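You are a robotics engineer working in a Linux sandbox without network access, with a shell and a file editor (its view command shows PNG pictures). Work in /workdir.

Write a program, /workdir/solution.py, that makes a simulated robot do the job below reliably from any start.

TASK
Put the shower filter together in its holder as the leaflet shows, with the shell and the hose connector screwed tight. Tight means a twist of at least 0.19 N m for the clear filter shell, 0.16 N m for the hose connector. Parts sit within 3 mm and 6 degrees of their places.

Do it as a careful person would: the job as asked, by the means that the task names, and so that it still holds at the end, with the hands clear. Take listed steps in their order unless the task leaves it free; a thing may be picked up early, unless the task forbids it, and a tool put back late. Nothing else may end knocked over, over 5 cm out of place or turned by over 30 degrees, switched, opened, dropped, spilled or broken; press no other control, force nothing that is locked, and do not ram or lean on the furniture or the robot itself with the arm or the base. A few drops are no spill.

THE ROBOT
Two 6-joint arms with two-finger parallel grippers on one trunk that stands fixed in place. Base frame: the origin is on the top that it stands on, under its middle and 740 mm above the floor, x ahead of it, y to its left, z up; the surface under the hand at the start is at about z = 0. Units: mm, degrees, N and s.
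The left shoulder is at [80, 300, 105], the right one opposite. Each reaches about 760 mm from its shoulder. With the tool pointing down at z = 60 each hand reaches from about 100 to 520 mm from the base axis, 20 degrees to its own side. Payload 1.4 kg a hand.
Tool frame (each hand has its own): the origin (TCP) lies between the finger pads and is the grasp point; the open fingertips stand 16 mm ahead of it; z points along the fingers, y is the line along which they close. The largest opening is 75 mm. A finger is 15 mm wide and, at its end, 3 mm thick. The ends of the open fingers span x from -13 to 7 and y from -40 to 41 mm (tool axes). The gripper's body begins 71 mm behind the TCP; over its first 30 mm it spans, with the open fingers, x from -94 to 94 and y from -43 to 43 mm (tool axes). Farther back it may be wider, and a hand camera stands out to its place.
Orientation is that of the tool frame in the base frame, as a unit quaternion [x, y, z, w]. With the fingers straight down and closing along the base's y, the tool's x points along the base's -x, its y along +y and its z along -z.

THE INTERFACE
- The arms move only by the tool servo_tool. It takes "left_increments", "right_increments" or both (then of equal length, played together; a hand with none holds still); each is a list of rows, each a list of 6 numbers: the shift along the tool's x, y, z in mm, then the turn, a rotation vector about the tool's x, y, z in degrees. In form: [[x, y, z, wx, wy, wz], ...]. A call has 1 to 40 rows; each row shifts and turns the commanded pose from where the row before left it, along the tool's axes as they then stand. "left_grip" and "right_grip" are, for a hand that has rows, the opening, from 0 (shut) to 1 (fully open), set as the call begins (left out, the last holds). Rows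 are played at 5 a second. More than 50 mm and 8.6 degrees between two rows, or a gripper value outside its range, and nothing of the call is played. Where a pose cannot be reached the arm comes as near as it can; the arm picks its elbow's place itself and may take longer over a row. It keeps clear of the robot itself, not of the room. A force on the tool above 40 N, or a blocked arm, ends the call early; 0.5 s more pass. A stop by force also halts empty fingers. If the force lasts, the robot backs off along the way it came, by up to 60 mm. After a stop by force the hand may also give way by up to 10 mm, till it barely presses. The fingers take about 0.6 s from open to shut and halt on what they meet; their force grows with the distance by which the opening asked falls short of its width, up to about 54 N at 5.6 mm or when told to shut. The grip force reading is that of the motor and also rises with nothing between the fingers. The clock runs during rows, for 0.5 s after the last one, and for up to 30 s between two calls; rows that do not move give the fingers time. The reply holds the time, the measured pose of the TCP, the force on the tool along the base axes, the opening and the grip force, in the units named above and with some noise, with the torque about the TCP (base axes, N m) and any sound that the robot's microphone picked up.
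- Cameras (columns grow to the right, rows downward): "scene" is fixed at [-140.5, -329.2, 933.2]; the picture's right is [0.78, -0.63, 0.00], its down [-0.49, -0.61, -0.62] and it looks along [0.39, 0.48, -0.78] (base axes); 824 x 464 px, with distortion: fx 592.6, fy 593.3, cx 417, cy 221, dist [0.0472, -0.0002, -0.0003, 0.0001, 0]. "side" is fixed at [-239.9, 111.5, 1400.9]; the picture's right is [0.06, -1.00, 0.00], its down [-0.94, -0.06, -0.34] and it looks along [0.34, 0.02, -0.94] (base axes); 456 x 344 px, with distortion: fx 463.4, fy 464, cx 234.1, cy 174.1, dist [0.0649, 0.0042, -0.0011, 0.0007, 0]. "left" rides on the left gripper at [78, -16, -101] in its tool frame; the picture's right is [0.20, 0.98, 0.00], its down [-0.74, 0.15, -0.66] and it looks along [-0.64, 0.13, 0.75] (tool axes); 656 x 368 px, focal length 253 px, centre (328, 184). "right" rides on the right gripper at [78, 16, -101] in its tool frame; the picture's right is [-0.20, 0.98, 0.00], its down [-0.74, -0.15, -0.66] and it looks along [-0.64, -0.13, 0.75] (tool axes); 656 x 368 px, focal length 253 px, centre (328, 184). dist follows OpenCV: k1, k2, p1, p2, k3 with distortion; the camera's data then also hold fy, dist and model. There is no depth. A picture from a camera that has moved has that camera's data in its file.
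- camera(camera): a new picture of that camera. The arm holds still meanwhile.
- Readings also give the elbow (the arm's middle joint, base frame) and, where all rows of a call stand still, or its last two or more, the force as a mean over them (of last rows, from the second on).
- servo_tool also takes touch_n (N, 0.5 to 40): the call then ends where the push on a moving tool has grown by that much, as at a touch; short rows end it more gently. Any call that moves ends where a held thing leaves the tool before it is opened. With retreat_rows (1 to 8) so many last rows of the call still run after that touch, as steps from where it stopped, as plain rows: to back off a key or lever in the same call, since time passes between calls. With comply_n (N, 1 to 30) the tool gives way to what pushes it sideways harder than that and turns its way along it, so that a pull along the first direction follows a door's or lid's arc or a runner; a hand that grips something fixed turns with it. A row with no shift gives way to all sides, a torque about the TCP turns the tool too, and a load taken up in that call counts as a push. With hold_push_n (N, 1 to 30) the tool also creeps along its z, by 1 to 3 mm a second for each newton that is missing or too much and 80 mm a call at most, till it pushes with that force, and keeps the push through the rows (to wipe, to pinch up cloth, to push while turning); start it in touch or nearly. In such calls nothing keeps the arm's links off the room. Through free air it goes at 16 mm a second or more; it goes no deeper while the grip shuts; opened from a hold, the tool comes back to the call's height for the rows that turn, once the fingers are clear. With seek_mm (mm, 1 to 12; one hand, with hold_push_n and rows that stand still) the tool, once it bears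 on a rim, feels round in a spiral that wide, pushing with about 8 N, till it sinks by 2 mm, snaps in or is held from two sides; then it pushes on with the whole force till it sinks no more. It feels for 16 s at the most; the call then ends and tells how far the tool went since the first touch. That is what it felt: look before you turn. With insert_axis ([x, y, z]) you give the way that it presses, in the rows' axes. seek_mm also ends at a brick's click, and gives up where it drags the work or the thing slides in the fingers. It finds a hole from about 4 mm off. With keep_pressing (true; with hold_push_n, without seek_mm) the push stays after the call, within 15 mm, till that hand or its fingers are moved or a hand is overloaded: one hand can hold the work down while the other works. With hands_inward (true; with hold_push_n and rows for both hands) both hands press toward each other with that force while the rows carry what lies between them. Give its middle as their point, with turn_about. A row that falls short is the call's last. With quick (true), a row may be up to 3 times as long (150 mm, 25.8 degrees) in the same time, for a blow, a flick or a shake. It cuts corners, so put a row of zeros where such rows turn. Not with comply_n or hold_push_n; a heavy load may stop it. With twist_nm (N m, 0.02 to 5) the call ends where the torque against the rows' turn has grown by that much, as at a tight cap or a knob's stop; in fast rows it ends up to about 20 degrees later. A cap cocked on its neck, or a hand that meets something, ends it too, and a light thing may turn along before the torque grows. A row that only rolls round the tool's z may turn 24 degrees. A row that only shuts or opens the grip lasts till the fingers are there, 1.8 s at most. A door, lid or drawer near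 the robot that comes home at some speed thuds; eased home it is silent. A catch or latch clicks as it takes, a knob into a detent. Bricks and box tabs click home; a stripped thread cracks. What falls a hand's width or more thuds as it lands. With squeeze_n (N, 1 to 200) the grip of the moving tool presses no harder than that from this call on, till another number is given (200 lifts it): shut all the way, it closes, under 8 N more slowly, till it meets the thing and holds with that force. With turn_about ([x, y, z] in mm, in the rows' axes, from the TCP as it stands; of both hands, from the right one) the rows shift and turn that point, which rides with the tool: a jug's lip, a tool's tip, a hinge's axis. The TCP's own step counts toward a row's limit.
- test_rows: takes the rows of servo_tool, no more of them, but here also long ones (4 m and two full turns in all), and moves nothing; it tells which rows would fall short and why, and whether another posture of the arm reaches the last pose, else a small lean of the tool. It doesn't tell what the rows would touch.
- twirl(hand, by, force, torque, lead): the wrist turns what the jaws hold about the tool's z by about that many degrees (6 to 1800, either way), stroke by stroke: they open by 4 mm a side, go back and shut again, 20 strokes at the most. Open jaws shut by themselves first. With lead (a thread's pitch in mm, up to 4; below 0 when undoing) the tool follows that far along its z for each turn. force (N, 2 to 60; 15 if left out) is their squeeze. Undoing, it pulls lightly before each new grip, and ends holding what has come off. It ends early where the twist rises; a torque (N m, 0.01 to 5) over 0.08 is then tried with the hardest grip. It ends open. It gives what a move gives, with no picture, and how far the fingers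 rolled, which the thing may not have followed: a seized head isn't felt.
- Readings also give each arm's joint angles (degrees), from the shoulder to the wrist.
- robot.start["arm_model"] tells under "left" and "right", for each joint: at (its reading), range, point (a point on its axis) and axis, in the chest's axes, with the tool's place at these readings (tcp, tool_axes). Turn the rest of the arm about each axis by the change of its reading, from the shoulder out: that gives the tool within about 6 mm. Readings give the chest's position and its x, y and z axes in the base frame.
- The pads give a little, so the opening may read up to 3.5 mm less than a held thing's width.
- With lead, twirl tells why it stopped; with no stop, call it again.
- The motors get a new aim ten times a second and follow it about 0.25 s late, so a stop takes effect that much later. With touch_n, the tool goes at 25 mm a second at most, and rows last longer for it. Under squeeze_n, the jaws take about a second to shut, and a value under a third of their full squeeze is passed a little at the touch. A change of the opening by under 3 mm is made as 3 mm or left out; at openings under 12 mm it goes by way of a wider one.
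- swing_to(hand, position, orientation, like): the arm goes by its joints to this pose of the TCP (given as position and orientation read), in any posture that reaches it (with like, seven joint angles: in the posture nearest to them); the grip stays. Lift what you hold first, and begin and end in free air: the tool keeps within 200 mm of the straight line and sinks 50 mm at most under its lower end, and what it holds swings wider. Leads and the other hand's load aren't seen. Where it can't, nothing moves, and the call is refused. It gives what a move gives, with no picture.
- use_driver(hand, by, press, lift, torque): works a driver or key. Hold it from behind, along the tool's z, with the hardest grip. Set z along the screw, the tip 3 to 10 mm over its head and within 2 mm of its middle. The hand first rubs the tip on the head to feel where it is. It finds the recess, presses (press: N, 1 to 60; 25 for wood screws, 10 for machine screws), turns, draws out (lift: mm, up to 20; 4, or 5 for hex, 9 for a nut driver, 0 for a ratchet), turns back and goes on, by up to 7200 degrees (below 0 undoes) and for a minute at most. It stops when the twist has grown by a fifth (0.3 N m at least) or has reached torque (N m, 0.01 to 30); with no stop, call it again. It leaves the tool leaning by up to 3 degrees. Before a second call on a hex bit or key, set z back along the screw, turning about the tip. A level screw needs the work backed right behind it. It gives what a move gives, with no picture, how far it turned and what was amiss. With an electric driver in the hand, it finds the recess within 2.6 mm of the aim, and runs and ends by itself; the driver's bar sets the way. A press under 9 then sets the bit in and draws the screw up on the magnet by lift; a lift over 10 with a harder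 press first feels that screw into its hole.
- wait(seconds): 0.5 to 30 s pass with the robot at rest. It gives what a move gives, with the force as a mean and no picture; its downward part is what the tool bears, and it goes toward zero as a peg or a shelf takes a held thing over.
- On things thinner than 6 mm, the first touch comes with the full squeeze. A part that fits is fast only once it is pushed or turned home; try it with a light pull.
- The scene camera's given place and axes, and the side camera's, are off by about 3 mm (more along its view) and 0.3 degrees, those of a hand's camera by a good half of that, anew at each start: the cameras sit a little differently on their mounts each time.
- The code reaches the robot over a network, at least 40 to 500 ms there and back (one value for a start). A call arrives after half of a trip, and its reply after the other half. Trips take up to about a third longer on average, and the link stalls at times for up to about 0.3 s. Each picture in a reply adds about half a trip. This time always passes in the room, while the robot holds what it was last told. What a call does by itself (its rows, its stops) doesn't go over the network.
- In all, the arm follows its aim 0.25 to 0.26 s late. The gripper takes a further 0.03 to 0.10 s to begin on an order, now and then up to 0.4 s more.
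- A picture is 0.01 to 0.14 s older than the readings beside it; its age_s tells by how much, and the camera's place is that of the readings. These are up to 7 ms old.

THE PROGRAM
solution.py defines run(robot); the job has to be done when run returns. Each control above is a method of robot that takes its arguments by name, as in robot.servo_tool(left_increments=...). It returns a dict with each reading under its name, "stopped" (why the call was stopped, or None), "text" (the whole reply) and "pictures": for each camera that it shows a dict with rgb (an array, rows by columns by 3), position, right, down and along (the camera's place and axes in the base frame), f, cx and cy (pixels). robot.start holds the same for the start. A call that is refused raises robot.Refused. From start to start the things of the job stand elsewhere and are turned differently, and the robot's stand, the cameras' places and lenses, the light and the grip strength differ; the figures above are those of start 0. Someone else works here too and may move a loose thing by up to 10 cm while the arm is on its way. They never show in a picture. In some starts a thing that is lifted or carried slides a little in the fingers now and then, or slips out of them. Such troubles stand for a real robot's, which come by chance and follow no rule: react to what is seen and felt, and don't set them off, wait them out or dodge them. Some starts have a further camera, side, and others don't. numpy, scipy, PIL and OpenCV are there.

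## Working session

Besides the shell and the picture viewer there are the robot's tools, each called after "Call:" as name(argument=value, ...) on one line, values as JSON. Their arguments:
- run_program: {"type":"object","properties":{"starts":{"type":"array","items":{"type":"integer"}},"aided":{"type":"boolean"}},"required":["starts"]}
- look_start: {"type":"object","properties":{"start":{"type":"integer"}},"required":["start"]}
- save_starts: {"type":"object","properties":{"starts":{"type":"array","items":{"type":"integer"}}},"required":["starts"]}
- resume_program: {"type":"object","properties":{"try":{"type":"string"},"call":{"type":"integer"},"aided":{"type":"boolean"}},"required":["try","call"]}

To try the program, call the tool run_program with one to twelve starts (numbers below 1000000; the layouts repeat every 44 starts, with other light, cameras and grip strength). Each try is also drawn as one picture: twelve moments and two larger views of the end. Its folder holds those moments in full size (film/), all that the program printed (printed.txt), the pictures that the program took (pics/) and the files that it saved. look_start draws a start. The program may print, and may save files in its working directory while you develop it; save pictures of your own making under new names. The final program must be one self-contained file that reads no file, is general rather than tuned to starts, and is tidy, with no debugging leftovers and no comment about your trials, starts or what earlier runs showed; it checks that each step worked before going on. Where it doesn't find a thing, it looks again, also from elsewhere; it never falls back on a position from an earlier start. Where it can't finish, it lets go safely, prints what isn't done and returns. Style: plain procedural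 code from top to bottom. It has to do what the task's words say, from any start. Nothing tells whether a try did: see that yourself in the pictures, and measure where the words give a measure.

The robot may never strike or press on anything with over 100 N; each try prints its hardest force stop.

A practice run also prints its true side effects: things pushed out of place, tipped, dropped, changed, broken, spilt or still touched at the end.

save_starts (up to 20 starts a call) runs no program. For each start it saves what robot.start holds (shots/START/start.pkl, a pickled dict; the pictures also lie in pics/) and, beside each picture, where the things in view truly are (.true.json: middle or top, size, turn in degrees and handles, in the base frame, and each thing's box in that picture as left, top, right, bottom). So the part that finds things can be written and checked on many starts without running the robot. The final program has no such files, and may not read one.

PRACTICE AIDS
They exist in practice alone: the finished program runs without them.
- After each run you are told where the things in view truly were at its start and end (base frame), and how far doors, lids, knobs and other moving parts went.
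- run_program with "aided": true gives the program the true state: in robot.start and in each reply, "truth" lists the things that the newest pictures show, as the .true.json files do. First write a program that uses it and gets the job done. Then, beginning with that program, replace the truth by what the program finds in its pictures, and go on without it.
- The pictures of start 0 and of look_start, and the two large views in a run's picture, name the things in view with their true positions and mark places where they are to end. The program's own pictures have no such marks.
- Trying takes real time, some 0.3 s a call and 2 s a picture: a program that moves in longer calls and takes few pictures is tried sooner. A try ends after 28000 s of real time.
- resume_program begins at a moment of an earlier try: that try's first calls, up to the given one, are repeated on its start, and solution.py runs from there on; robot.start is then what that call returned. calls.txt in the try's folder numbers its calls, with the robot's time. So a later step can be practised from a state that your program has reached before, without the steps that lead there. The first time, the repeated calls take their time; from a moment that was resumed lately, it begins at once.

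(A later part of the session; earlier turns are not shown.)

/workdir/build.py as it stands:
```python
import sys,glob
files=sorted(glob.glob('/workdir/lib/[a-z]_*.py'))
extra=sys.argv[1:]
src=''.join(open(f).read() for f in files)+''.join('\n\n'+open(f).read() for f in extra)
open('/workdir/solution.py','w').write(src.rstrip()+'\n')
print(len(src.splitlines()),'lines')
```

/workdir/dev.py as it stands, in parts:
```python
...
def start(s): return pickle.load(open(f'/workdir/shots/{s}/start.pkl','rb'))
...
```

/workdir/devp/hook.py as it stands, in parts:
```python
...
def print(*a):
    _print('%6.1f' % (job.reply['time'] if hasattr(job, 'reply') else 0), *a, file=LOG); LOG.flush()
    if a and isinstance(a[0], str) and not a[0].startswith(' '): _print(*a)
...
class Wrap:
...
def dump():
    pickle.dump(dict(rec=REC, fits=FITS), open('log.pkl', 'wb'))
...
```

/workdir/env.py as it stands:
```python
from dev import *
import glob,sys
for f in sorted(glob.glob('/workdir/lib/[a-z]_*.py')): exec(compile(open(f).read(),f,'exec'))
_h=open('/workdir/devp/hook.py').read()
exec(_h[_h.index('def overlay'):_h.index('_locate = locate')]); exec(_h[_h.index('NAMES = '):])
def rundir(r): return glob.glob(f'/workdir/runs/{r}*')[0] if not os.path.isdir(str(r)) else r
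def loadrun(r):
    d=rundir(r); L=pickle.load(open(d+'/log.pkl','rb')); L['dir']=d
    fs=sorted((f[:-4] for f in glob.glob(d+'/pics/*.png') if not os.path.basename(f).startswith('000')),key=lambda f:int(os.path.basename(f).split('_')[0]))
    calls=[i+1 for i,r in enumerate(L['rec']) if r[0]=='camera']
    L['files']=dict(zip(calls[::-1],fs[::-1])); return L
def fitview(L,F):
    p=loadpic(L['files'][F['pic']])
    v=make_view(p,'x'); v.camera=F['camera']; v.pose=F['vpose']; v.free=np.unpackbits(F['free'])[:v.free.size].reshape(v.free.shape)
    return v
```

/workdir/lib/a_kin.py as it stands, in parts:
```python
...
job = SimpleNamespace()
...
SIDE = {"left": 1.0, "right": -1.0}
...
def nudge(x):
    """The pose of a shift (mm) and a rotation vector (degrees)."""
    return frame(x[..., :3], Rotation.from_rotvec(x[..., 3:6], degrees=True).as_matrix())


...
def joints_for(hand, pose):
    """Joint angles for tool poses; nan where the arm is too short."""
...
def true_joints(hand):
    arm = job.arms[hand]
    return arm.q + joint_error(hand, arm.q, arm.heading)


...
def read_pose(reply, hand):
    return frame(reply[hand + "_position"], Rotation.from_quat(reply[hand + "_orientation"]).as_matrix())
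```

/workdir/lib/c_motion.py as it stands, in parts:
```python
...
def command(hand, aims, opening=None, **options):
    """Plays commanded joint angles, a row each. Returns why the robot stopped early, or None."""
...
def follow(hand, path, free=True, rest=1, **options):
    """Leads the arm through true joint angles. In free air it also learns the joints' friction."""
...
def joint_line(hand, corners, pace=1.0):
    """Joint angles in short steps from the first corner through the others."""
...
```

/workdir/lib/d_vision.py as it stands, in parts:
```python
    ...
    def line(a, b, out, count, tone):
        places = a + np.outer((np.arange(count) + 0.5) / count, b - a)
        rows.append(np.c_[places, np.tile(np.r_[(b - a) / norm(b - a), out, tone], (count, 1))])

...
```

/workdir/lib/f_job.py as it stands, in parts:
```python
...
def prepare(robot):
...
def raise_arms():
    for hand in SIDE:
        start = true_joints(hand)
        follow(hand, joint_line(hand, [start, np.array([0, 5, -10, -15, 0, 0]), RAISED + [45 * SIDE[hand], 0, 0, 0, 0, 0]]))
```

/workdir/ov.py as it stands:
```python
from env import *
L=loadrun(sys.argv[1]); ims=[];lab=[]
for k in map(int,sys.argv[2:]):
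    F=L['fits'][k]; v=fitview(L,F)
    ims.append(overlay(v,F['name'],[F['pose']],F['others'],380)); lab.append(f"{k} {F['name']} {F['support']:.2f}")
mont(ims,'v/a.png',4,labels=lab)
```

View /workdir/runs/009_start13/film.png

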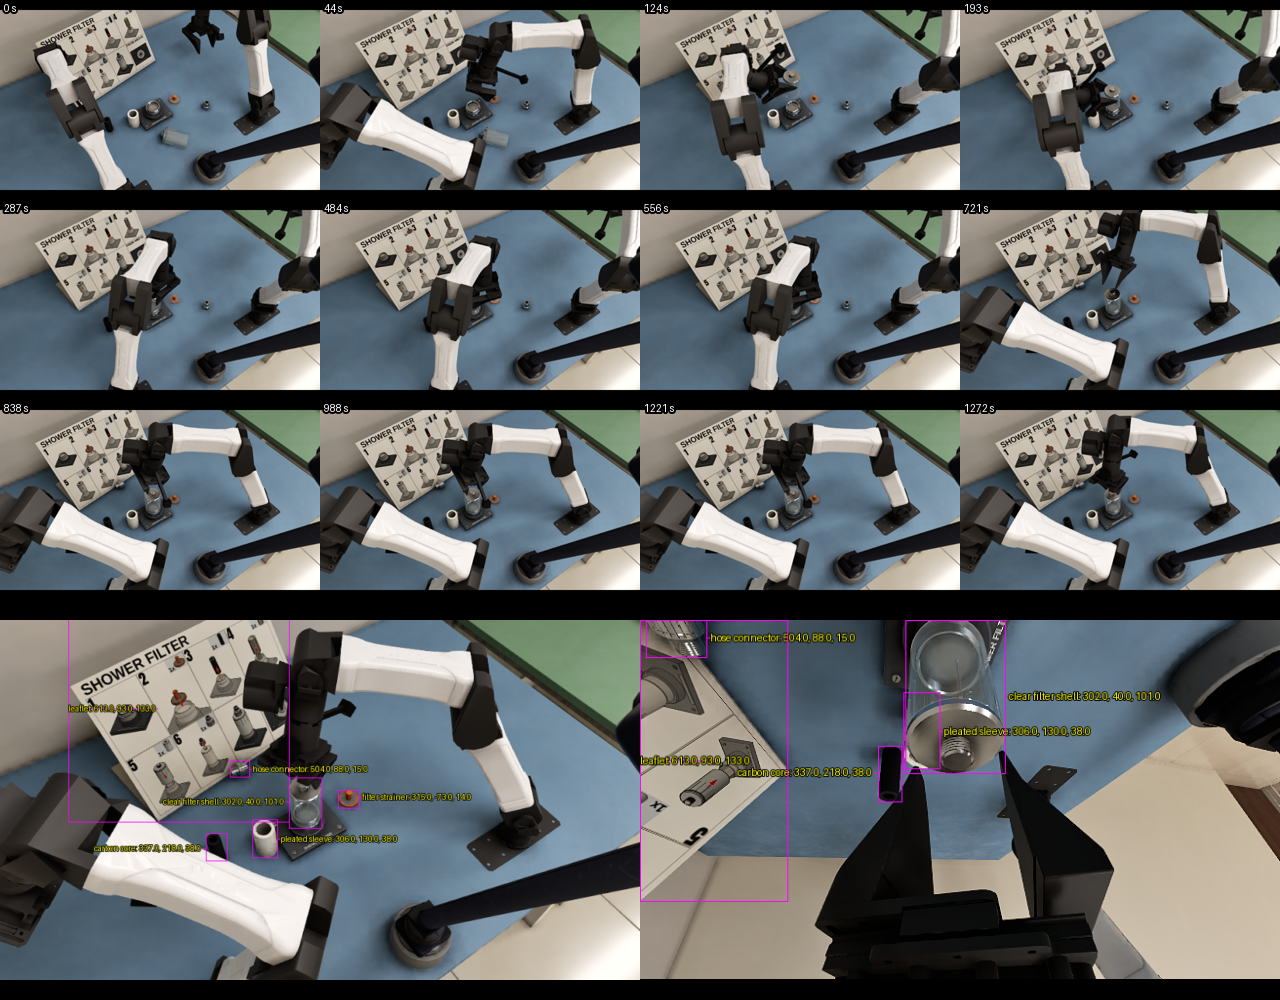

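```bash
cd /workdir && grep -n -E '   t |grip ' runs/009_start13/log.txt | cut -d: -f2- | awk '$1<605' | (head -16; echo ...; tail -34) | cut -c1-170; python3 - <<'E'
from env import *
L=loadrun('009_start13')
print(L['rec'][330][2]['text'])
print([ (i,r[2]['text'][-200:]) for i,r in enumerate(L['rec']) if 'heard' in r[2]['text']])
E
```

```text
 232.3   grip 57.4 51.8
 234.0    t 10 [-0.3  0.5  0.5 -0.   0.1  0.5] [-2.24, 2.89, 0.24] [-0.03, 0.04, 0.03] [-0.5  0.8 -0.3 -0.2 -0.5 -1. ]
 235.8    t 20 [-0.3 -0.1  0.7 -0.1 -0.2  0.8] [-1.0, 1.53, 0.22] [0.26, 0.12, 0.05] [-0.4  1.1 -0.7  0.2 -0.7 -1.4]
 237.6    t 30 [-0.1  0.2  0.6 -0.  -0.2  0.5] [-2.5, 2.35, 0.02] [0.17, 0.01, 0.08] [-0.4  0.9 -0.5 -0.  -0.6 -1.1]
 239.3    t 40 [-0.3  0.2  0.6  0.  -0.1  0.3] [-1.95, 2.22, 0.07] [0.11, -0.01, 0.05] [-0.4  0.9 -0.5 -0.  -0.7 -0.9]
 241.1    t 50 [-0.2  0.1  0.4 -0.1 -0.2  0.5] [-2.8, 1.7, -0.15] [0.18, -0.11, 0.1] [-0.5  1.  -0.6  0.1 -0.6 -1. ]
 242.9    t 60 [ 0.4 -0.1  1.  -0.1 -0.4  0.4] [0.09, -0.46, 0.52] [0.2, -0.05, 0.1] [-0.5 -0.2  0.5 -0.4 -0.4 -1. ]
 244.7    t 70 [ 1.   0.   0.3 -0.  -0.4  0.3] [1.38, -2.98, 1.63] [0.17, -0.07, 0.08] [-0.5 -1.7  1.4 -0.8 -0.5 -0.9]
 246.5    t 80 [ 1.2 -0.2  0.2 -0.1 -0.3  0.6] [1.59, -2.2, 0.72] [0.0, -0.11, 0.06] [-0.5 -1.8  1.5 -0.9 -0.4 -1.1]
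 248.3    t 90 [ 1.6  0.   0.2  0.  -0.5  0.4] [2.4, -2.75, 1.61] [0.08, -0.04, 0.08] [-0.5 -1.7  1.4 -0.7 -0.3 -1. ]
 250.0    t 100 [ 1.6  0.3  0.1  0.  -0.4  0.4] [2.24, -2.15, 1.48] [-0.06, -0.12, 0.05] [-0.5 -1.8  1.5 -0.8 -0.3 -0.9]
 251.8    t 110 [ 1.7  0.4  0.2  0.  -0.5  0.4] [1.68, -2.25, 1.64] [-0.08, -0.21, 0.09] [-0.5 -1.7  1.5 -0.8 -0.2 -0.9]
 253.6    t 120 [ 1.5  0.4  0.5  0.  -0.5  0.6] [2.02, -2.64, 1.71] [0.0, -0.05, 0.12] [-0.5 -1.8  1.6 -0.9 -0.1 -1.1]
 271.2   grip 57.2 51.9
 273.0    t 130 [-2.4  0.8 -0.4  0.3  0.4  0.5] [-1.63, 1.36, 0.31] [0.44, 0.02, 0.06] [-0.3  1.  -0.2 -0.7  0.  -1.1]
 274.8    t 140 [-2.2  0.4 -0.3  0.2  0.3  0.5] [-1.09, -0.2, 0.33] [0.65, 0.08, 0.04] [-0.3  1.1 -0.3 -0.5 -0.  -1.2]
...
 508.8    t 900 [-0.1  0.5 -3.3  0.4 -0.2  0.7] [-1.77, 0.67, -0.23] [-0.03, -0.48, 0.08] [-0.2 -0.5 -0.1  0.3 -0.4 -1.1]
 510.6    t 910 [ 0.   1.  -3.9  0.3  0.   0.7] [1.15, -3.07, -0.38] [0.4, -0.08, 0.07] [-0.3 -2.1  1.  -0.3 -0.4 -1. ]
 512.4    t 920 [ 0.1  0.8 -3.7  0.3 -0.   0.5] [1.04, -3.4, -0.05] [0.3, -0.1, 0.04] [-0.2 -2.1  0.9 -0.2 -0.3 -0.9]
 514.2    t 930 [ 0.3  0.9 -3.8  0.4  0.   0.5] [1.75, -3.76, 0.13] [0.26, -0.13, 0.05] [-0.2 -2.1  0.9 -0.2 -0.3 -0.9]
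 516.0    t 940 [ 0.3  0.4 -3.8  0.3  0.3  1.3] [-1.53, -0.68, 0.05] [-0.29, -0.93, 0.05] [-0.1 -2.5  1.4 -0.6 -0.5 -1.8]
 517.8    t 950 [-0.5  1.  -3.5  0.3  0.3  0.7] [0.56, -3.03, -0.23] [0.06, -0.5, 0.06] [-0.2 -2.3  1.3 -0.5 -0.3 -1.1]
 519.6    t 960 [ 0.2  0.8 -3.5  0.4  0.1  1.4] [-0.81, -1.41, -0.28] [-0.44, -0.95, 0.09] [-0.2 -2.2  1.2 -0.2 -0.2 -1.8]
 531.6   grip 57.5 52.1
 533.3    t 970 [-0.2  0.8 -0.2  0.  -0.2  1. ] [-0.95, -0.25, 0.81] [0.64, 0.1, 0.08] [-0.3  1.1 -0.4 -0.1 -0.2 -1.3]
 535.1    t 980 [-0.2  0.8 -0.2  0.1 -0.3  0.9] [-1.18, 0.38, 0.24] [0.51, 0.1, 0.03] [-0.3  1.1 -0.4 -0.  -0.1 -1.2]
 536.9    t 990 [-0.7  0.7 -0.3  0.2 -0.   0.7] [-2.7, 2.39, 0.0] [0.09, 0.03, 0.04] [-0.3  0.8 -0.  -0.4 -0.1 -1. ]
 538.6    t 1000 [-0.7  0.4 -0.2  0.2  0.1  0.5] [-2.52, 2.71, 0.42] [-0.08, -0.07, 0.08] [-0.3  0.7  0.2 -0.5 -0.  -0.8]
 540.4    t 1010 [-0.3  0.6 -1.9  0.1  0.   0.5] [-1.48, -0.43, 0.63] [0.41, -0.07, 0.05] [-0.3  1.1 -0.4  0.  -0.  -0.7]
 542.2    t 1020 [-0.3  0.3 -1.7  0.2 -0.   0.6] [0.08, -0.57, -0.12] [0.19, -0.04, 0.07] [-0.3 -0.2  0.5 -0.2 -0.  -1. ]
 544.0    t 1030 [ 0.8  0.4 -0.7  0.2 -0.5  0.8] [1.38, -2.85, 1.85] [0.08, -0.11, 0.1] [-0.3 -1.5  1.3 -0.3 -0.  -1. ]
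 545.7    t 1040 [ 0.8  0.4 -0.6  0.3 -0.4  0.7] [1.09, -2.13, 1.76] [-0.06, -0.1, 0.01] [-0.3 -1.6  1.5 -0.5 -0.  -1. ]
 547.5    t 1050 [ 0.5  0.5 -0.7  0.3 -0.3  0.8] [1.31, -2.05, 1.47] [-0.08, -0.32, 0.04] [-0.3 -1.7  1.6 -0.5 -0.  -1.1]
 549.2    t 1060 [ 0.6  0.5 -0.6  0.3 -0.5  0.3] [1.88, -3.47, 1.87] [0.09, 0.05, 0.07] [-0.3 -1.4  1.2 -0.3  0.2 -0.5]
 551.0    t 1070 [ 0.8  0.6 -0.5  0.3 -0.6  1.4] [1.51, -3.04, 1.41] [-0.1, -0.18, 0.21] [-0.5 -1.5  1.4 -0.3  0.4 -1.6]
 552.8    t 1080 [ 1.1  0.6 -0.4  0.4 -0.7  2.3] [1.74, -2.57, 1.74] [-0.11, 0.06, 0.32] [-0.5 -1.6  1.6 -0.3  0.6 -2.4]
 567.3   grip 57.7 51.6
 569.1    t 1090 [ 0.4  0.6  0.2  0.1 -0.1  3.1] [-1.56, 0.21, 0.82] [0.66, 0.21, 0.39] [-0.5  1.4 -0.9 -0.2 -0.1 -3.1]
 571.0    t 1092 [ 0.5  0.6  0.2  0.1 -0.2  3. ] [-2.22, 0.53, 0.89] [0.53, 0.02, 0.38] [-0.5  1.4 -0.9 -0.1 -0.2 -3. ]
 572.7    t 1094 [ 0.3  0.5  0.2  0.1 -0.   3.3] [-2.96, 2.24, 0.25] [0.03, -0.12, 0.55] [-0.6  1.3 -0.8 -0.2 -0.  -3.2]
 574.5    t 1096 [-1.  -0.3  0.2  0.3  0.5  4.7] [-2.99, 3.82, 0.03] [-0.3, -0.09, 0.89] [-0.8  1.  -0.4 -0.8  0.1 -4.6]
 576.2    t 1098 [-0.7 -0.2  0.2  0.2  0.4  5.6] [-2.68, 1.86, 0.57] [-0.04, -0.05, 0.86] [-0.9  1.2 -0.6 -0.6  0.3 -5.4]
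 578.1    t 1100 [ 0.8  0.4  0.1 -0.2  0.1  4.3] [-1.27, 1.13, 1.38] [0.09, 0.02, 0.57] [-0.9  1.3 -0.8 -0.1  0.4 -3.9]
 579.8    t 1102 [ 1.6  0.4  0.  -0.2  0.   4.3] [-2.34, 1.34, -0.1] [0.04, -0.02, 0.63] [-0.9  1.2 -0.7 -0.1  0.3 -3.9]
 581.6    t 1104 [ 1.5  0.2  0.1 -0.2  0.   5.9] [-2.07, 2.14, 0.23] [-0.05, 0.01, 0.92] [-1.   1.4 -0.9 -0.5  0.3 -5.3]
 583.3    t 1106 [ 1.2  0.2  0.1 -0.1  0.3  7.4] [-2.7, 3.33, -0.08] [-0.2, -0.02, 1.15] [-1.2  1.2 -0.7 -0.8  0.4 -6.7]
 585.1    t 1108 [ 0.8  0.3 -0.1 -0.   0.4  8.8] [-2.9, 2.63, 0.07] [-0.21, -0.09, 1.34] [-1.3  1.2 -0.7 -0.9  0.4 -8. ]
 586.9    t 1110 [ 0.5  0.2 -0.  -0.   0.4 10.1] [-2.59, 2.78, -0.13] [-0.16, -0.12, 1.57] [-1.4  1.3 -0.9 -0.9  0.4 -9.2]
 588.7    t 1112 [ 0.2 -0.1 -0.  -0.1  0.4 11.4] [-3.44, 2.55, 0.26] [0.02, -0.13, 1.76] [ -1.5   1.4  -1.   -0.9   0.4 -10.4]
 590.5    t 1114 [-0.2 -0.3  0.1 -0.1  0.5 12.6] [-3.43, 2.05, 0.45] [-0.06, -0.07, 1.92] [ -1.6   1.4  -1.1  -0.9   0.4 -11.5]
time: 602.5
left_position: [229.9, 458.6, 328.0]
left_orientation: [-0.37, 0.841, 0.126, 0.374]
left_contact_force: [0.3, -0.9, 1.2]
left_mean force: [0.52, -0.2, 1.63]
left_ft_torque: [0.01, -0.01, -0.01]
left_grip_width: 75.0
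left_finger_force: 0.1
left_joint angles: [-44.9, -24.3, 0.0, 82.7, 75.1, 88.2, 3.4]
left_elbow: [-3.0, 236.9, 345.9]
right_position: [229.0, -467.1, 336.0]
right_orientation: [0.36, 0.835, -0.151, 0.388]
right_contact_force: [0.0, -0.5, 0.1]
right_mean force: [-0.01, 0.07, -0.15]
right_ft_torque: [-0.05, -0.01, -0.02]
right_grip_width: 75.0
right_finger_force: 0.1
right_joint angles: [-45.4, -24.8, 0.0, 82.5, 73.1, 89.3, 1.5]
right_elbow: [-4.0, -234.6, 345.1]
left joints allow a turn about the tool's z of: [130.0, -120.0]
chest position: [0.0, -0.1, 105.1]
chest axes: [[1.0, 0.0, 0.0], [0.0, 1.0, 0.0], [0.0, 0.0, 1.0]]
[(402, "w: [139.0, -231.0, 355.0]\nright joints allow a turn about the tool's z of: [10.0, -230.0]\nchest position: [0.0, -0.1, 105.1]\nchest axes: [[1.0, 0.0, 0.0], [0.0, 1.0, 0.0], [0.0, 0.0, 1.0]]\nheard: thud")]
```

```bash
cd /workdir && cat > fr.py <<'E'
from env import *
def series(L,hand,s):
    st=start(s); aim=read_pose(st,hand); out=[]; q=joints_for(hand,aim); t=0
    for i,(k,kw,r) in enumerate(L['rec']):
        if k!='servo_tool': continue
        rows=kw.get(hand+'_increments')
        q1=joints_for(hand,read_pose(r,hand))
        a0=joints_for(hand,aim)
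        if rows:
            for row in rows: aim=aim@nudge(np.array(row))
            out.append(dict(i=i+1,a0=a0,a1=joints_for(hand,aim),q0=q,q1=q1,n=len(rows),t=r['time'],dt=r['time']-t,w=r[hand+'_grip_width']))
        q=q1; t=r['time']
    return out
if __name__=='__main__':
    L=loadrun(sys.argv[1]); S=series(L,sys.argv[2],int(sys.argv[1].split('start')[1]))
    for e in S:
        if int(sys.argv[3])<=e['i']<=int(sys.argv[4]):
            print(e['i'],e['n'],'%.1f'%e['dt'],' | '.join('%5.2f %5.2f'%((e['a1']-e['q1'])[j],np.clip((e['q1']-e['q0'])[j],-9,9)) for j in range(6)))
E
python3 fr.py 009_start13 right 361 402; echo; python3 fr.py 008_start8 right 130 150
```

```text
361 40 9.7  0.48  9.00 |  1.33  9.00 | -1.35 -9.00 |  0.99  9.00 |  1.57  9.00 | -0.89 -9.00
362 3 1.5  0.48  0.00 |  1.32  2.63 | -1.30 -0.71 |  0.98  0.21 |  1.24  1.05 | -0.53 -0.36
363 2 1.4  0.50  0.11 |  1.18  0.48 | -0.39 -1.48 | -0.88 -0.24 |  1.28  1.00 | -0.88 -0.12
364 2 1.4  0.47  0.51 | -0.57 -0.04 |  0.50  1.38 | -0.61 -0.37 |  1.21  0.11 | -0.76 -0.52
365 2 1.4  0.20 -0.09 | -0.81 -0.01 | -0.74 -0.13 |  0.66  0.75 | -0.65 -0.16 |  0.59  0.13
366 2 1.3 -0.26 -0.21 | -0.99 -0.07 | -0.39 -0.70 | -0.93 -0.16 |  0.39 -0.11 |  0.43  0.28
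368 3 2.6 -0.49 -0.06 |  0.02  0.01 |  1.07  2.19 | -0.86 -2.59 |  1.44  0.27 |  0.65  0.05
369 2 1.4 -0.34 -0.38 | -1.02 -0.07 |  0.86  0.77 |  0.83  0.06 |  1.27  0.39 |  0.42  0.45
370 2 1.4  0.53  0.37 | -0.08  0.16 | -0.52 -0.16 | -0.14  0.12 | -0.49 -0.41 | -0.77 -0.35
371 2 1.3  0.58  0.01 |  0.19 -0.11 | -0.83  0.18 |  0.96 -0.10 |  1.13  0.39 | -0.17 -0.01
372 2 1.5  0.51  0.12 | -1.20  0.10 | -0.03 -1.11 | -0.11  0.17 | -0.48 -0.23 | -0.16 -0.02
373 2 1.4 -0.37 -0.32 |  0.11 -0.12 |  1.42  0.32 |  0.18 -0.13 |  0.31  0.01 | -0.14 -0.03
375 2 2.2  0.69  0.45 | -0.17  0.16 |  1.76 -0.12 |  0.51  1.07 | -0.57 -0.45 | -0.99 -0.10
376 2 1.4  0.60  0.26 |  0.03 -0.03 |  1.50  0.59 | -1.28 -0.18 | -0.46 -0.19 | -1.11 -0.10
377 2 1.4 -0.15 -0.58 |  0.06 -0.07 | -0.10 -0.28 | -1.42 -0.27 |  1.18  0.15 | -1.07 -0.15
378 2 1.4  0.68  0.42 | -1.37  0.09 |  0.25 -0.40 | -1.12 -0.45 |  1.04  0.19 | -0.35  0.02
379 2 1.4  0.70  0.05 | -0.08 -0.02 |  1.32  0.60 |  0.84  0.12 | -0.58 -0.11 | -0.34  0.01
380 2 1.4  0.31 -0.04 |  1.13  0.08 | -0.04  0.02 |  0.71  0.47 | -0.51 -0.19 | -0.30 -0.03
382 2 2.2  0.75  0.18 |  1.31  0.42 | -0.76 -0.74 |  0.63  0.69 | -0.62 -0.18 | -1.10 -0.19
383 2 1.3  0.60  0.19 |  1.26  0.22 | -0.49 -0.98 | -1.10 -0.25 | -0.50 -0.23 | -0.05 -0.28
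384 2 1.4 -0.28 -0.30 | -1.35 -0.26 |  1.30  0.37 | -0.32  0.08 |  1.25 -0.00 |  0.73  0.07
385 2 1.3 -0.29 -0.11 | -0.25  0.20 |  0.50 -0.10 |  0.43  0.29 |  1.28  0.18 |  0.71  0.34
386 2 1.5  0.00  0.15 | -0.05  0.01 |  0.36  0.04 | -1.13 -0.30 |  0.60 -0.21 | -0.01 -0.18
387 2 1.3  0.49  0.22 |  0.00 -0.05 | -0.65  0.11 | -0.09 -0.26 |  1.26  0.26 | -0.17 -0.03
389 2 2.5 -0.68 -0.60 | -1.47 -1.52 |  1.53  2.76 | -1.49 -2.09 |  1.49  1.93 |  0.90  0.45
390 2 1.3 -0.33 -0.73 | -1.56 -0.02 |  1.57  0.19 | -1.57 -0.27 |  1.05  0.67 |  0.25  0.84
391 2 1.4  0.45  0.67 | -1.29 -0.37 |  0.36  0.10 | -1.20 -0.45 | -0.73 -0.30 | -0.75 -1.13
392 2 1.4 -0.20 -0.44 |  1.46  0.27 | -0.97  0.17 |  0.75  0.20 | -0.60 -0.36 |  0.56  0.16
393 2 1.3  0.47  0.37 |  1.62  0.04 | -1.11 -0.17 |  0.64  0.43 |  1.13  0.14 |  0.51  0.37
394 2 1.4  0.16 -0.03 |  1.66  0.12 | -1.11 -0.14 | -1.30 -0.17 |  1.28 -0.08 | -0.76 -0.17
395 2 1.4  0.11  0.02 | -1.22 -0.46 |  1.09  1.47 | -1.48 -0.58 |  1.23  0.20 | -0.08 -0.04
396 2 1.4  0.20 -0.06 |  0.25 -0.07 |  0.88  0.87 | -1.49 -0.62 | -0.83  0.09 | -0.22  0.10
397 3 1.6 -0.11 -0.31 |  1.42  0.61 | -0.68 -0.73 | -1.68 -0.28 | -0.49 -0.31 |  0.09  0.67
398 2 1.4  0.44  0.40 | -0.62 -0.97 |  1.14  1.34 | -0.38 -1.71 |  0.91  0.60 | -0.75 -0.26
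399 3 1.6  0.25 -0.12 |  2.46  0.08 |  1.37  0.35 |  1.26 -0.12 | -1.10  0.04 |  0.62  0.08
400 2 1.3  0.67  0.19 |  1.80  0.71 | -0.88 -1.15 |  0.65  1.12 | -1.08 -0.04 | -0.83 -0.13
401 3 1.6  0.56  0.06 |  1.74 -0.03 |  1.79  0.85 | -1.12 -0.99 | -1.78  0.69 | -0.31 -0.56
402 3 1.6  0.53 -0.02 | -0.68 -0.97 |  1.64  1.11 | -0.75 -1.25 | -1.75 -0.06 |  0.52  0.23

130 22 5.4  0.24  9.00 |  0.50  9.00 | -0.53 -9.00 |  0.46  9.00 |  0.80  9.00 |  0.85  9.00
131 2 1.1  0.26  0.06 |  0.52  0.20 |  1.63  0.00 | -1.40 -0.23 |  0.93  0.42 |  0.78  0.52
132 2 1.0 -0.01 -0.20 |  0.04 -0.10 |  1.25  0.97 | -1.16 -0.54 |  0.71  0.35 | -0.88 -0.61
133 2 1.1  0.32  0.16 |  0.49  0.14 | -0.55 -0.41 |  0.53  0.21 | -0.78 -0.10 |  0.69  0.63
135 3 1.7 -0.42 -0.53 | -0.99 -2.30 |  1.42  6.38 | -0.81 -5.66 |  0.32  0.51 |  0.88 -0.10
136 2 1.0  0.45  0.27 | -1.15 -0.21 |  0.81  0.77 |  0.81  0.13 | -0.71 -0.46 | -0.25  0.25
137 2 1.1  0.50  0.08 | -1.40  0.10 | -0.74 -0.47 |  0.48  0.60 |  0.09  0.29 | -0.77 -0.37
138 2 1.1  0.40  0.16 | -1.56 -0.10 | -0.96  0.03 | -1.13 -0.05 | -0.66 -0.26 |  0.70  0.50
139 2 1.0 -0.33 -0.35 | -1.30 -0.42 | -1.05 -0.13 | -0.81 -0.65 | -0.02  0.15 | -0.99 -0.18
140 2 1.1  0.17  0.47 |  0.69  0.11 | -0.99 -0.16 |  0.71  0.14 | -0.43 -0.33 | -0.77 -0.43
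142 2 1.6 -0.42 -0.43 | -1.41 -0.25 |  0.49  1.40 | -0.77 -0.36 |  0.18  0.32 |  0.65  0.43
143 2 1.0 -0.44 -0.07 | -1.26 -0.26 | -1.01 -0.35 | -0.24  0.21 |  0.30  0.08 | -0.91 -0.04
144 2 1.1 -0.25  0.11 |  0.76  0.11 | -0.15 -0.11 | -0.98  0.04 |  0.55 -0.13 | -0.03 -0.10
145 2 1.0 -0.19  0.05 |  0.82  0.02 |  0.58  0.04 | -1.09 -0.10 |  0.73  0.07 | -0.74 -0.21
146 2 1.1 -0.46 -0.17 |  0.89 -0.01 |  0.20  0.47 | -0.68 -0.52 |  0.75  0.15 |  0.75  0.20
147 2 1.0 -0.13 -0.01 |  1.05 -0.08 | -1.20 -0.25 |  1.06  0.12 |  0.22 -0.05 |  0.57  0.28
149 2 1.6 -0.57 -0.08 |  0.91  0.48 | -0.85 -0.80 |  0.78  0.86 |  0.88  0.25 |  0.56  0.10
150 2 1.1 -0.36 -0.32 | -1.35 -0.07 |  0.56  0.05 | -0.94 -0.07 |  0.76  0.24 | -0.02 -0.07
```

```bash
cd /workdir && cat > devp/exp6.py <<'E'
def run(robot):
    robot=Wrap(robot)
    prepare(robot)
    raise_arms()
    D=[]
    for hand,q in (('left',[40,18,-5,-28,5,10]),('right',[-40,-8,8,-12,-20,-40])):
        q=np.array(q,float); arm=job.arms[hand]
        follow(hand,joint_line(hand,[true_joints(hand),q]))
        c=arm.aim.copy(); S=np.array([.5,1,1,1,1,1.])
        def go(us,tag):
            command(hand,[c+S*u for u in us]); D.append((hand,tag,us,arm.aim.copy(),arm.q.copy(),job.reply))
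        for k in range(4): go([0],'hold')
        for u in list(np.arange(0,-4.1,-.25))+list(np.arange(-4,0.1,.25)): go([u],'ramp')
        for u in (3,-1,2,0.5):
            for k in range(5): go([u],'step')
        for u0 in (3,-3):
          for rep,amps in ((1,np.linspace(2,.4,12)),(2,np.linspace(1.6,.5,8))):
            go([u0,u0],'pre')
            go([a*(-1)**i for i,a in enumerate(amps) for _ in range(rep)]+[0],'dither%d'%rep); go([0],'after')
    pickle.dump(D,open('id.pkl','wb'))
E
python3 build.py devp/hook.py devp/exp6.py
```

```text
972 lines
```

Call:
run_program(starts=[13,8], aided=true)

```text
start 13: the program ran to its end; ended at 216 s after 144 calls; force stops 0; side effects: none; picture: runs/010_start13/film.png
truly, at the start (base frame, mm): filter strainer middle [315.0, -73.0, 14.0], turned -175.0 degrees; carbon core middle [337.0, 218.0, 38.0], turned -169.0 degrees; pleated sleeve middle [306.0, 126.0, 38.0], turned 47.0 degrees; clear filter shell middle [159.0, 37.0, 29.0], turned -140.0 degrees; hose connector middle [212.0, -160.0, 18.0], turned 175.0 degrees; leaflet middle [613.0, 93.0, 133.0], turned -80.0 degrees
truly, at the end (base frame, mm): filter strainer middle [315.0, -73.0, 14.0], turned -175.0 degrees; carbon core middle [337.0, 218.0, 38.0], turned -169.0 degrees; pleated sleeve middle [306.0, 126.0, 38.0], turned 47.0 degrees; clear filter shell middle [159.0, 37.0, 29.0], turned -140.0 degrees; hose connector middle [212.0, -160.0, 18.0], turned 175.0 degrees

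start 8: the program ran to its end; ended at 171 s after 144 calls; force stops 0; side effects: none; picture: runs/010_start8/film.png
truly, at the start (base frame, mm): filter strainer middle [295.0, -396.0, 14.0], turned -29.0 degrees; carbon core middle [374.0, 81.0, 38.0], turned 138.0 degrees; pleated sleeve middle [204.0, -239.0, 38.0], turned -4.0 degrees; clear filter shell middle [389.0, 248.0, 29.0], turned 23.0 degrees; hose connector middle [408.0, -192.0, 18.0], turned 169.0 degrees; leaflet middle [606.0, 23.0, 133.0], turned -100.0 degrees
truly, at the end (base frame, mm): filter strainer middle [295.0, -396.0, 14.0], turned -29.0 degrees; carbon core middle [374.0, 81.0, 38.0], turned 138.0 degrees; pleated sleeve middle [204.0, -239.0, 38.0], turned -4.0 degrees; clear filter shell middle [389.0, 248.0, 29.0], turned 23.0 degrees; hose connector middle [408.0, -192.0, 18.0], turned 169.0 degrees
```

```bash
cd /workdir && cat > t2.py <<'E'
from env import *
def qj(r,h):
    a=np.array(r[h+'_joint angles']); return np.array([-a[0],a[1],a[3]-90,a[4]-90,a[5]-90,-a[6]]),a
im=np.full((4*260,6*260,3),255,np.uint8); row=0
for s in (13,8):
  D=pickle.load(open(f'runs/010_start{s}/id.pkl','rb'))
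  for h in SIDE:
    E=[d for d in D if d[0]==h]; c=E[0][3]
    Q=np.array([d[4] for d in E]); J=np.array([qj(d[5],h)[0] for d in E]); A=np.array([d[3] for d in E])
    print(s,h,'joint reading - pose',(J-Q).mean(0),(J-Q).std(0))
    for j in range(6):
        px=lambda a,q:(int(j*260+130+(a-c[j])*28),int(row*260+130-(q-c[j])*28))
        cv2.line(im,px(c[j]-4,c[j]-4),px(c[j]+4,c[j]+4),(200,200,200))
        for k,d in enumerate(E):
            col={'ramp':(255,0,0),'step':(0,0,255),'hold':(0,160,0)}.get(d[1])
            if col: cv2.circle(im,px(A[k,j],Q[k,j]),2,col,-1)
    row+=1
    if s==13:
      for k,d in enumerate(E):
        if d[1]!='ramp': print(d[1],'%.1f'%d[2][-1],'%.1f'%d[5]['time'],(Q[k]-c))
cv2.imwrite('v/a.png',im)
E
python3 t2.py; python3 -c "
import json;print(json.load(open('runs/009_start13/pics/008_left.json')))"
```

```text
13 left joint reading - pose [ -0.     0.01  -0.01  -0.01   0.   -20.15] [0.05 0.06 0.09 0.08 0.06 3.23]
hold 0.0 12.5 [ 0.54 -0.4  -1.29  1.18 -0.78 -0.84]
hold 0.0 13.7 [ 0.48 -0.41 -1.22  1.1  -0.65 -0.8 ]
hold 0.0 14.9 [ 0.47 -0.43 -1.18  1.07 -0.65 -0.79]
hold 0.0 16.1 [ 0.46 -0.44 -1.14  1.05 -0.65 -0.78]
step 3.0 57.8 [1.38 1.94 2.4  1.95 1.93 1.63]
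step 3.0 59.0 [1.35 1.86 2.6  2.13 2.26 1.91]
step 3.0 60.2 [1.36 1.84 2.64 2.1  2.26 1.9 ]
step 3.0 61.4 [1.37 1.94 2.55 2.21 2.29 2.  ]
step 3.0 62.5 [1.38 1.93 2.6  2.18 2.29 1.99]
step -1.0 64.0 [-0.06  0.69  0.01 -0.21 -0.15 -0.32]
step -1.0 65.1 [-0.12  0.64 -0.23 -0.24 -0.38 -0.61]
step -1.0 66.4 [-0.11  0.57 -0.16 -0.34 -0.41 -0.63]
step -1.0 67.6 [-0.13  0.6  -0.26 -0.28 -0.4  -0.61]
step -1.0 68.7 [-0.09  0.52 -0.16 -0.41 -0.44 -0.65]
step 2.0 70.1 [0.67 1.57 0.26 1.17 0.87 0.79]
step 2.0 71.3 [0.71 1.67 0.46 1.41 1.14 1.11]
step 2.0 72.5 [0.7  1.78 0.33 1.67 1.21 1.23]
step 2.0 73.7 [0.71 1.76 0.39 1.62 1.21 1.22]
step 2.0 74.9 [0.73 1.68 0.55 1.54 1.2  1.2 ]
step 0.5 76.0 [0.46 1.59 0.53 1.03 0.83 1.01]
step 0.5 77.2 [0.44 1.64 0.42 0.87 0.78 1.02]
step 0.5 78.3 [0.44 1.64 0.4  0.89 0.78 1.02]
step 0.5 79.5 [0.43 1.66 0.38 0.9  0.78 1.03]
step 0.5 80.6 [0.39 1.53 0.54 0.73 0.87 1.05]
pre 3.0 82.3 [1.13 2.01 2.22 2.19 2.12 2.03]
dither1 0.0 86.8 [ 0.09  0.7   0.21 -0.22  0.02 -0.12]
after 0.0 88.0 [ 0.09  0.7   0.21 -0.22  0.02 -0.12]
pre 3.0 89.5 [1.37 1.87 2.34 2.32 2.01 1.91]
dither2 0.0 94.5 [ 0.11  0.46 -0.57  0.24 -0.11 -0.  ]
after 0.0 95.6 [ 0.13  0.46 -0.55  0.22 -0.11 -0.02]
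pre -3.0 97.2 [-0.96 -1.28 -2.71 -1.95 -2.46 -2.48]
dither1 0.0 102.2 [ 0.05  0.22  0.58 -0.19 -0.11 -0.07]
after 0.0 103.3 [ 0.05  0.25  0.52 -0.16 -0.11 -0.07]
pre -3.0 104.9 [-1.16 -2.15 -1.33 -2.6  -2.31 -2.31]
dither2 0.0 110.0 [-0.11  0.28  0.15 -0.04 -0.14 -0.02]
after 0.0 111.2 [-0.14  0.25  0.2  -0.08 -0.02 -0.01]
13 right joint reading - pose [79.96 -0.01  0.01 -0.01 42.39  0.01] [1.54 0.06 0.07 0.06 3.53 0.06]
hold 0.0 116.2 [-0.66 -0.77 -0.62 -0.96  0.92  0.78]
hold 0.0 117.4 [-0.64 -0.79 -0.55 -0.99  0.92  0.77]
hold 0.0 118.8 [-0.54 -0.7  -0.6  -0.91  0.8   0.82]
hold 0.0 119.9 [-0.52 -0.72 -0.56 -0.92  0.8   0.8 ]
step 3.0 161.5 [0.78 2.05 2.48 1.52 2.08 2.3 ]
step 3.0 162.7 [0.77 2.37 2.45 2.12 2.67 2.55]
step 3.0 163.9 [0.77 2.37 2.48 2.1  2.67 2.55]
step 3.0 165.1 [0.79 2.36 2.51 2.08 2.67 2.53]
step 3.0 166.3 [0.81 2.34 2.52 2.09 2.67 2.51]
step -1.0 167.7 [-0.3  -0.38  0.01  0.    0.43  0.53]
step -1.0 168.8 [-0.27 -0.51  0.04 -0.22 -0.24 -0.28]
step -1.0 170.0 [-0.29 -0.49 -0.02 -0.18 -0.24 -0.26]
step -1.0 171.1 [-0.29 -0.46 -0.07 -0.16 -0.23 -0.26]
step -1.0 172.3 [-0.22 -0.54 -0.   -0.24 -0.38 -0.37]
step 2.0 173.8 [0.26 1.53 0.82 1.08 1.23 1.44]
step 2.0 174.9 [0.25 1.51 0.89 1.34 1.59 1.7 ]
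step 2.0 176.2 [0.27 1.49 0.93 1.32 1.58 1.68]
step 2.0 177.3 [0.28 1.48 0.96 1.31 1.58 1.66]
step 2.0 178.5 [0.21 1.44 1.01 1.28 1.7  1.73]
step 0.5 179.7 [0.08 1.28 0.92 1.06 1.59 1.62]
step 0.5 180.9 [-0.05  1.21  0.94  0.99  1.47  1.45]
step 0.5 182.2 [-0.04  1.23  0.9   1.02  1.46  1.44]
step 0.5 183.3 [-0.04  1.23  0.87  1.04  1.46  1.44]
step 0.5 184.4 [-0.05  1.25  0.83  1.06  1.47  1.46]
pre 3.0 186.0 [1.42 2.23 2.34 2.21 2.29 2.03]
dither1 0.0 190.8 [ 0.14  0.08  0.59 -0.04  0.01 -0.06]
after 0.0 191.9 [ 0.14  0.08  0.59 -0.04  0.01 -0.06]
pre 3.0 193.5 [0.77 2.28 2.45 2.13 2.55 2.41]
dither2 0.0 198.5 [-0.25 -0.17  0.36 -0.1   0.15 -0.08]
after 0.0 199.7 [-0.25 -0.16  0.34 -0.08  0.15 -0.08]
pre -3.0 201.2 [-1.34 -2.51 -2.24 -1.59 -2.04 -1.9 ]
dither1 0.0 206.4 [-0.03 -0.02  0.44 -0.15  0.12 -0.16]
after 0.0 207.7 [-0.03 -0.02  0.44 -0.15  0.12 -0.16]
pre -3.0 209.3 [-0.92 -2.3  -2.12 -1.73 -1.96 -2.55]
dither2 0.0 214.6 [ 0.07 -0.06  0.22  0.02  0.11 -0.24]
after 0.0 215.8 [ 0.07 -0.06  0.22  0.02  0.11 -0.24]
8 left joint reading - pose [  0.01   0.     0.     0.01  -0.02 -20.2 ] [0.04 0.06 0.09 0.08 0.06 3.32]
8 right joint reading - pose [79.76 -0.01  0.02 -0.02 42.5   0.  ] [1.66 0.05 0.06 0.05 3.17 0.07]
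{'position': [206.6, 116.8, 260.4], 'right': [0.5632, 0.8256, -0.0332], 'down': [0.5377, -0.3357, 0.7734], 'along': [0.6274, -0.4535, -0.633], 'f': 253.2, 'cx': 328.0, 'cy': 184.0, 'age_s': 0.097}
```

View /workdir/v/a.png

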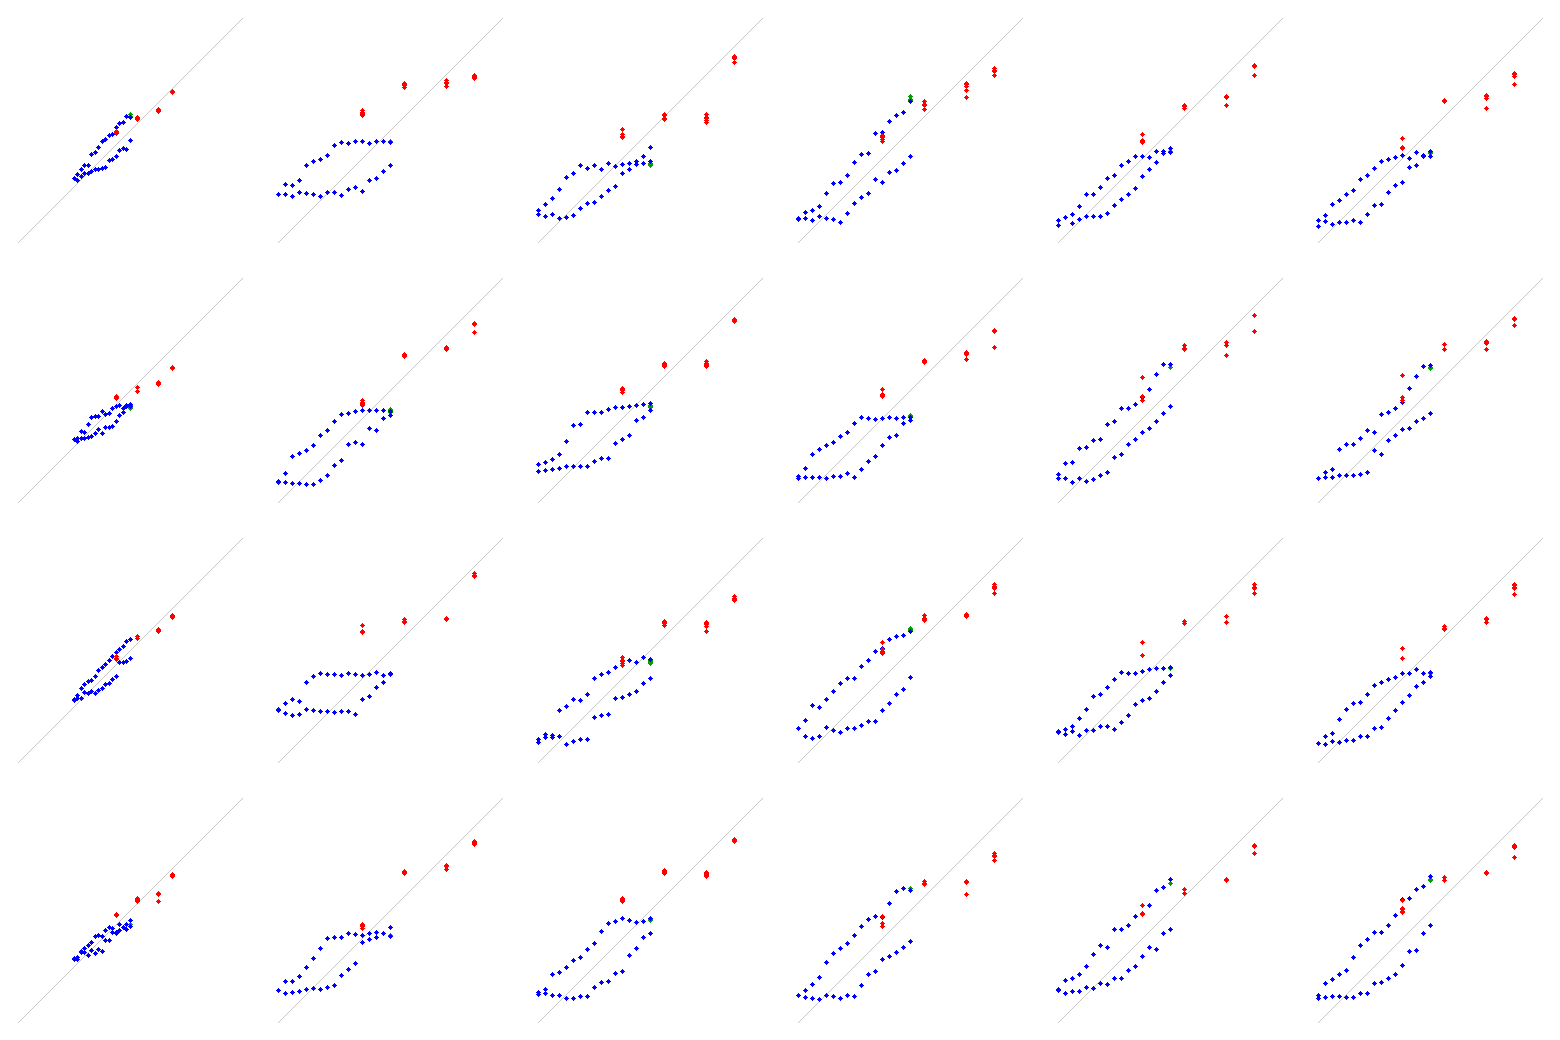

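```bash
cd /workdir && python3 ov.py 009_start13 8 9 10 12 11 24 33 34 35 37 38 46 && python3 - <<'E'
from env import *
def qj(r,h):
    a=np.array(r[h+'_joint angles']); s=SIDE[h]; return np.array([-s*a[0],a[1],a[3]-90,a[4]-90,s*(a[5]-90),s*a[6]])
D=pickle.load(open(f'runs/010_start13/id.pkl','rb'))
E=[d for d in D if d[0]=='left'][5:]
J=np.array([qj(d[5],'right') for d in E]); Q=np.array([joints_for('right',read_pose(d[5],'right')) for d in E]); P=np.array([d[5]['right_position'] for d in E])
print(J.std(0),Q.std(0),P.std(0)); print(J[:8])
E
```

```text
[0.07 0.05 0.16 0.08 0.03 0.07] [0.1  0.06 0.18 0.08 0.08 0.06] [0.55 0.13 0.91]
[[-45.1 -22.7  -7.8 -12.5   0.2   0.5]
 [-45.1 -22.7  -7.8 -12.5   0.2   0.5]
 [-45.1 -22.7  -7.8 -12.5   0.2   0.5]
 [-45.1 -22.7  -7.8 -12.5   0.2   0.5]
 [-45.1 -22.7  -7.7 -12.5   0.2   0.5]
 [-45.1 -22.7  -7.7 -12.5   0.2   0.5]
 [-45.1 -22.7  -7.7 -12.5   0.2   0.5]
 [-45.2 -22.7  -7.7 -12.5   0.2   0.5]]
```

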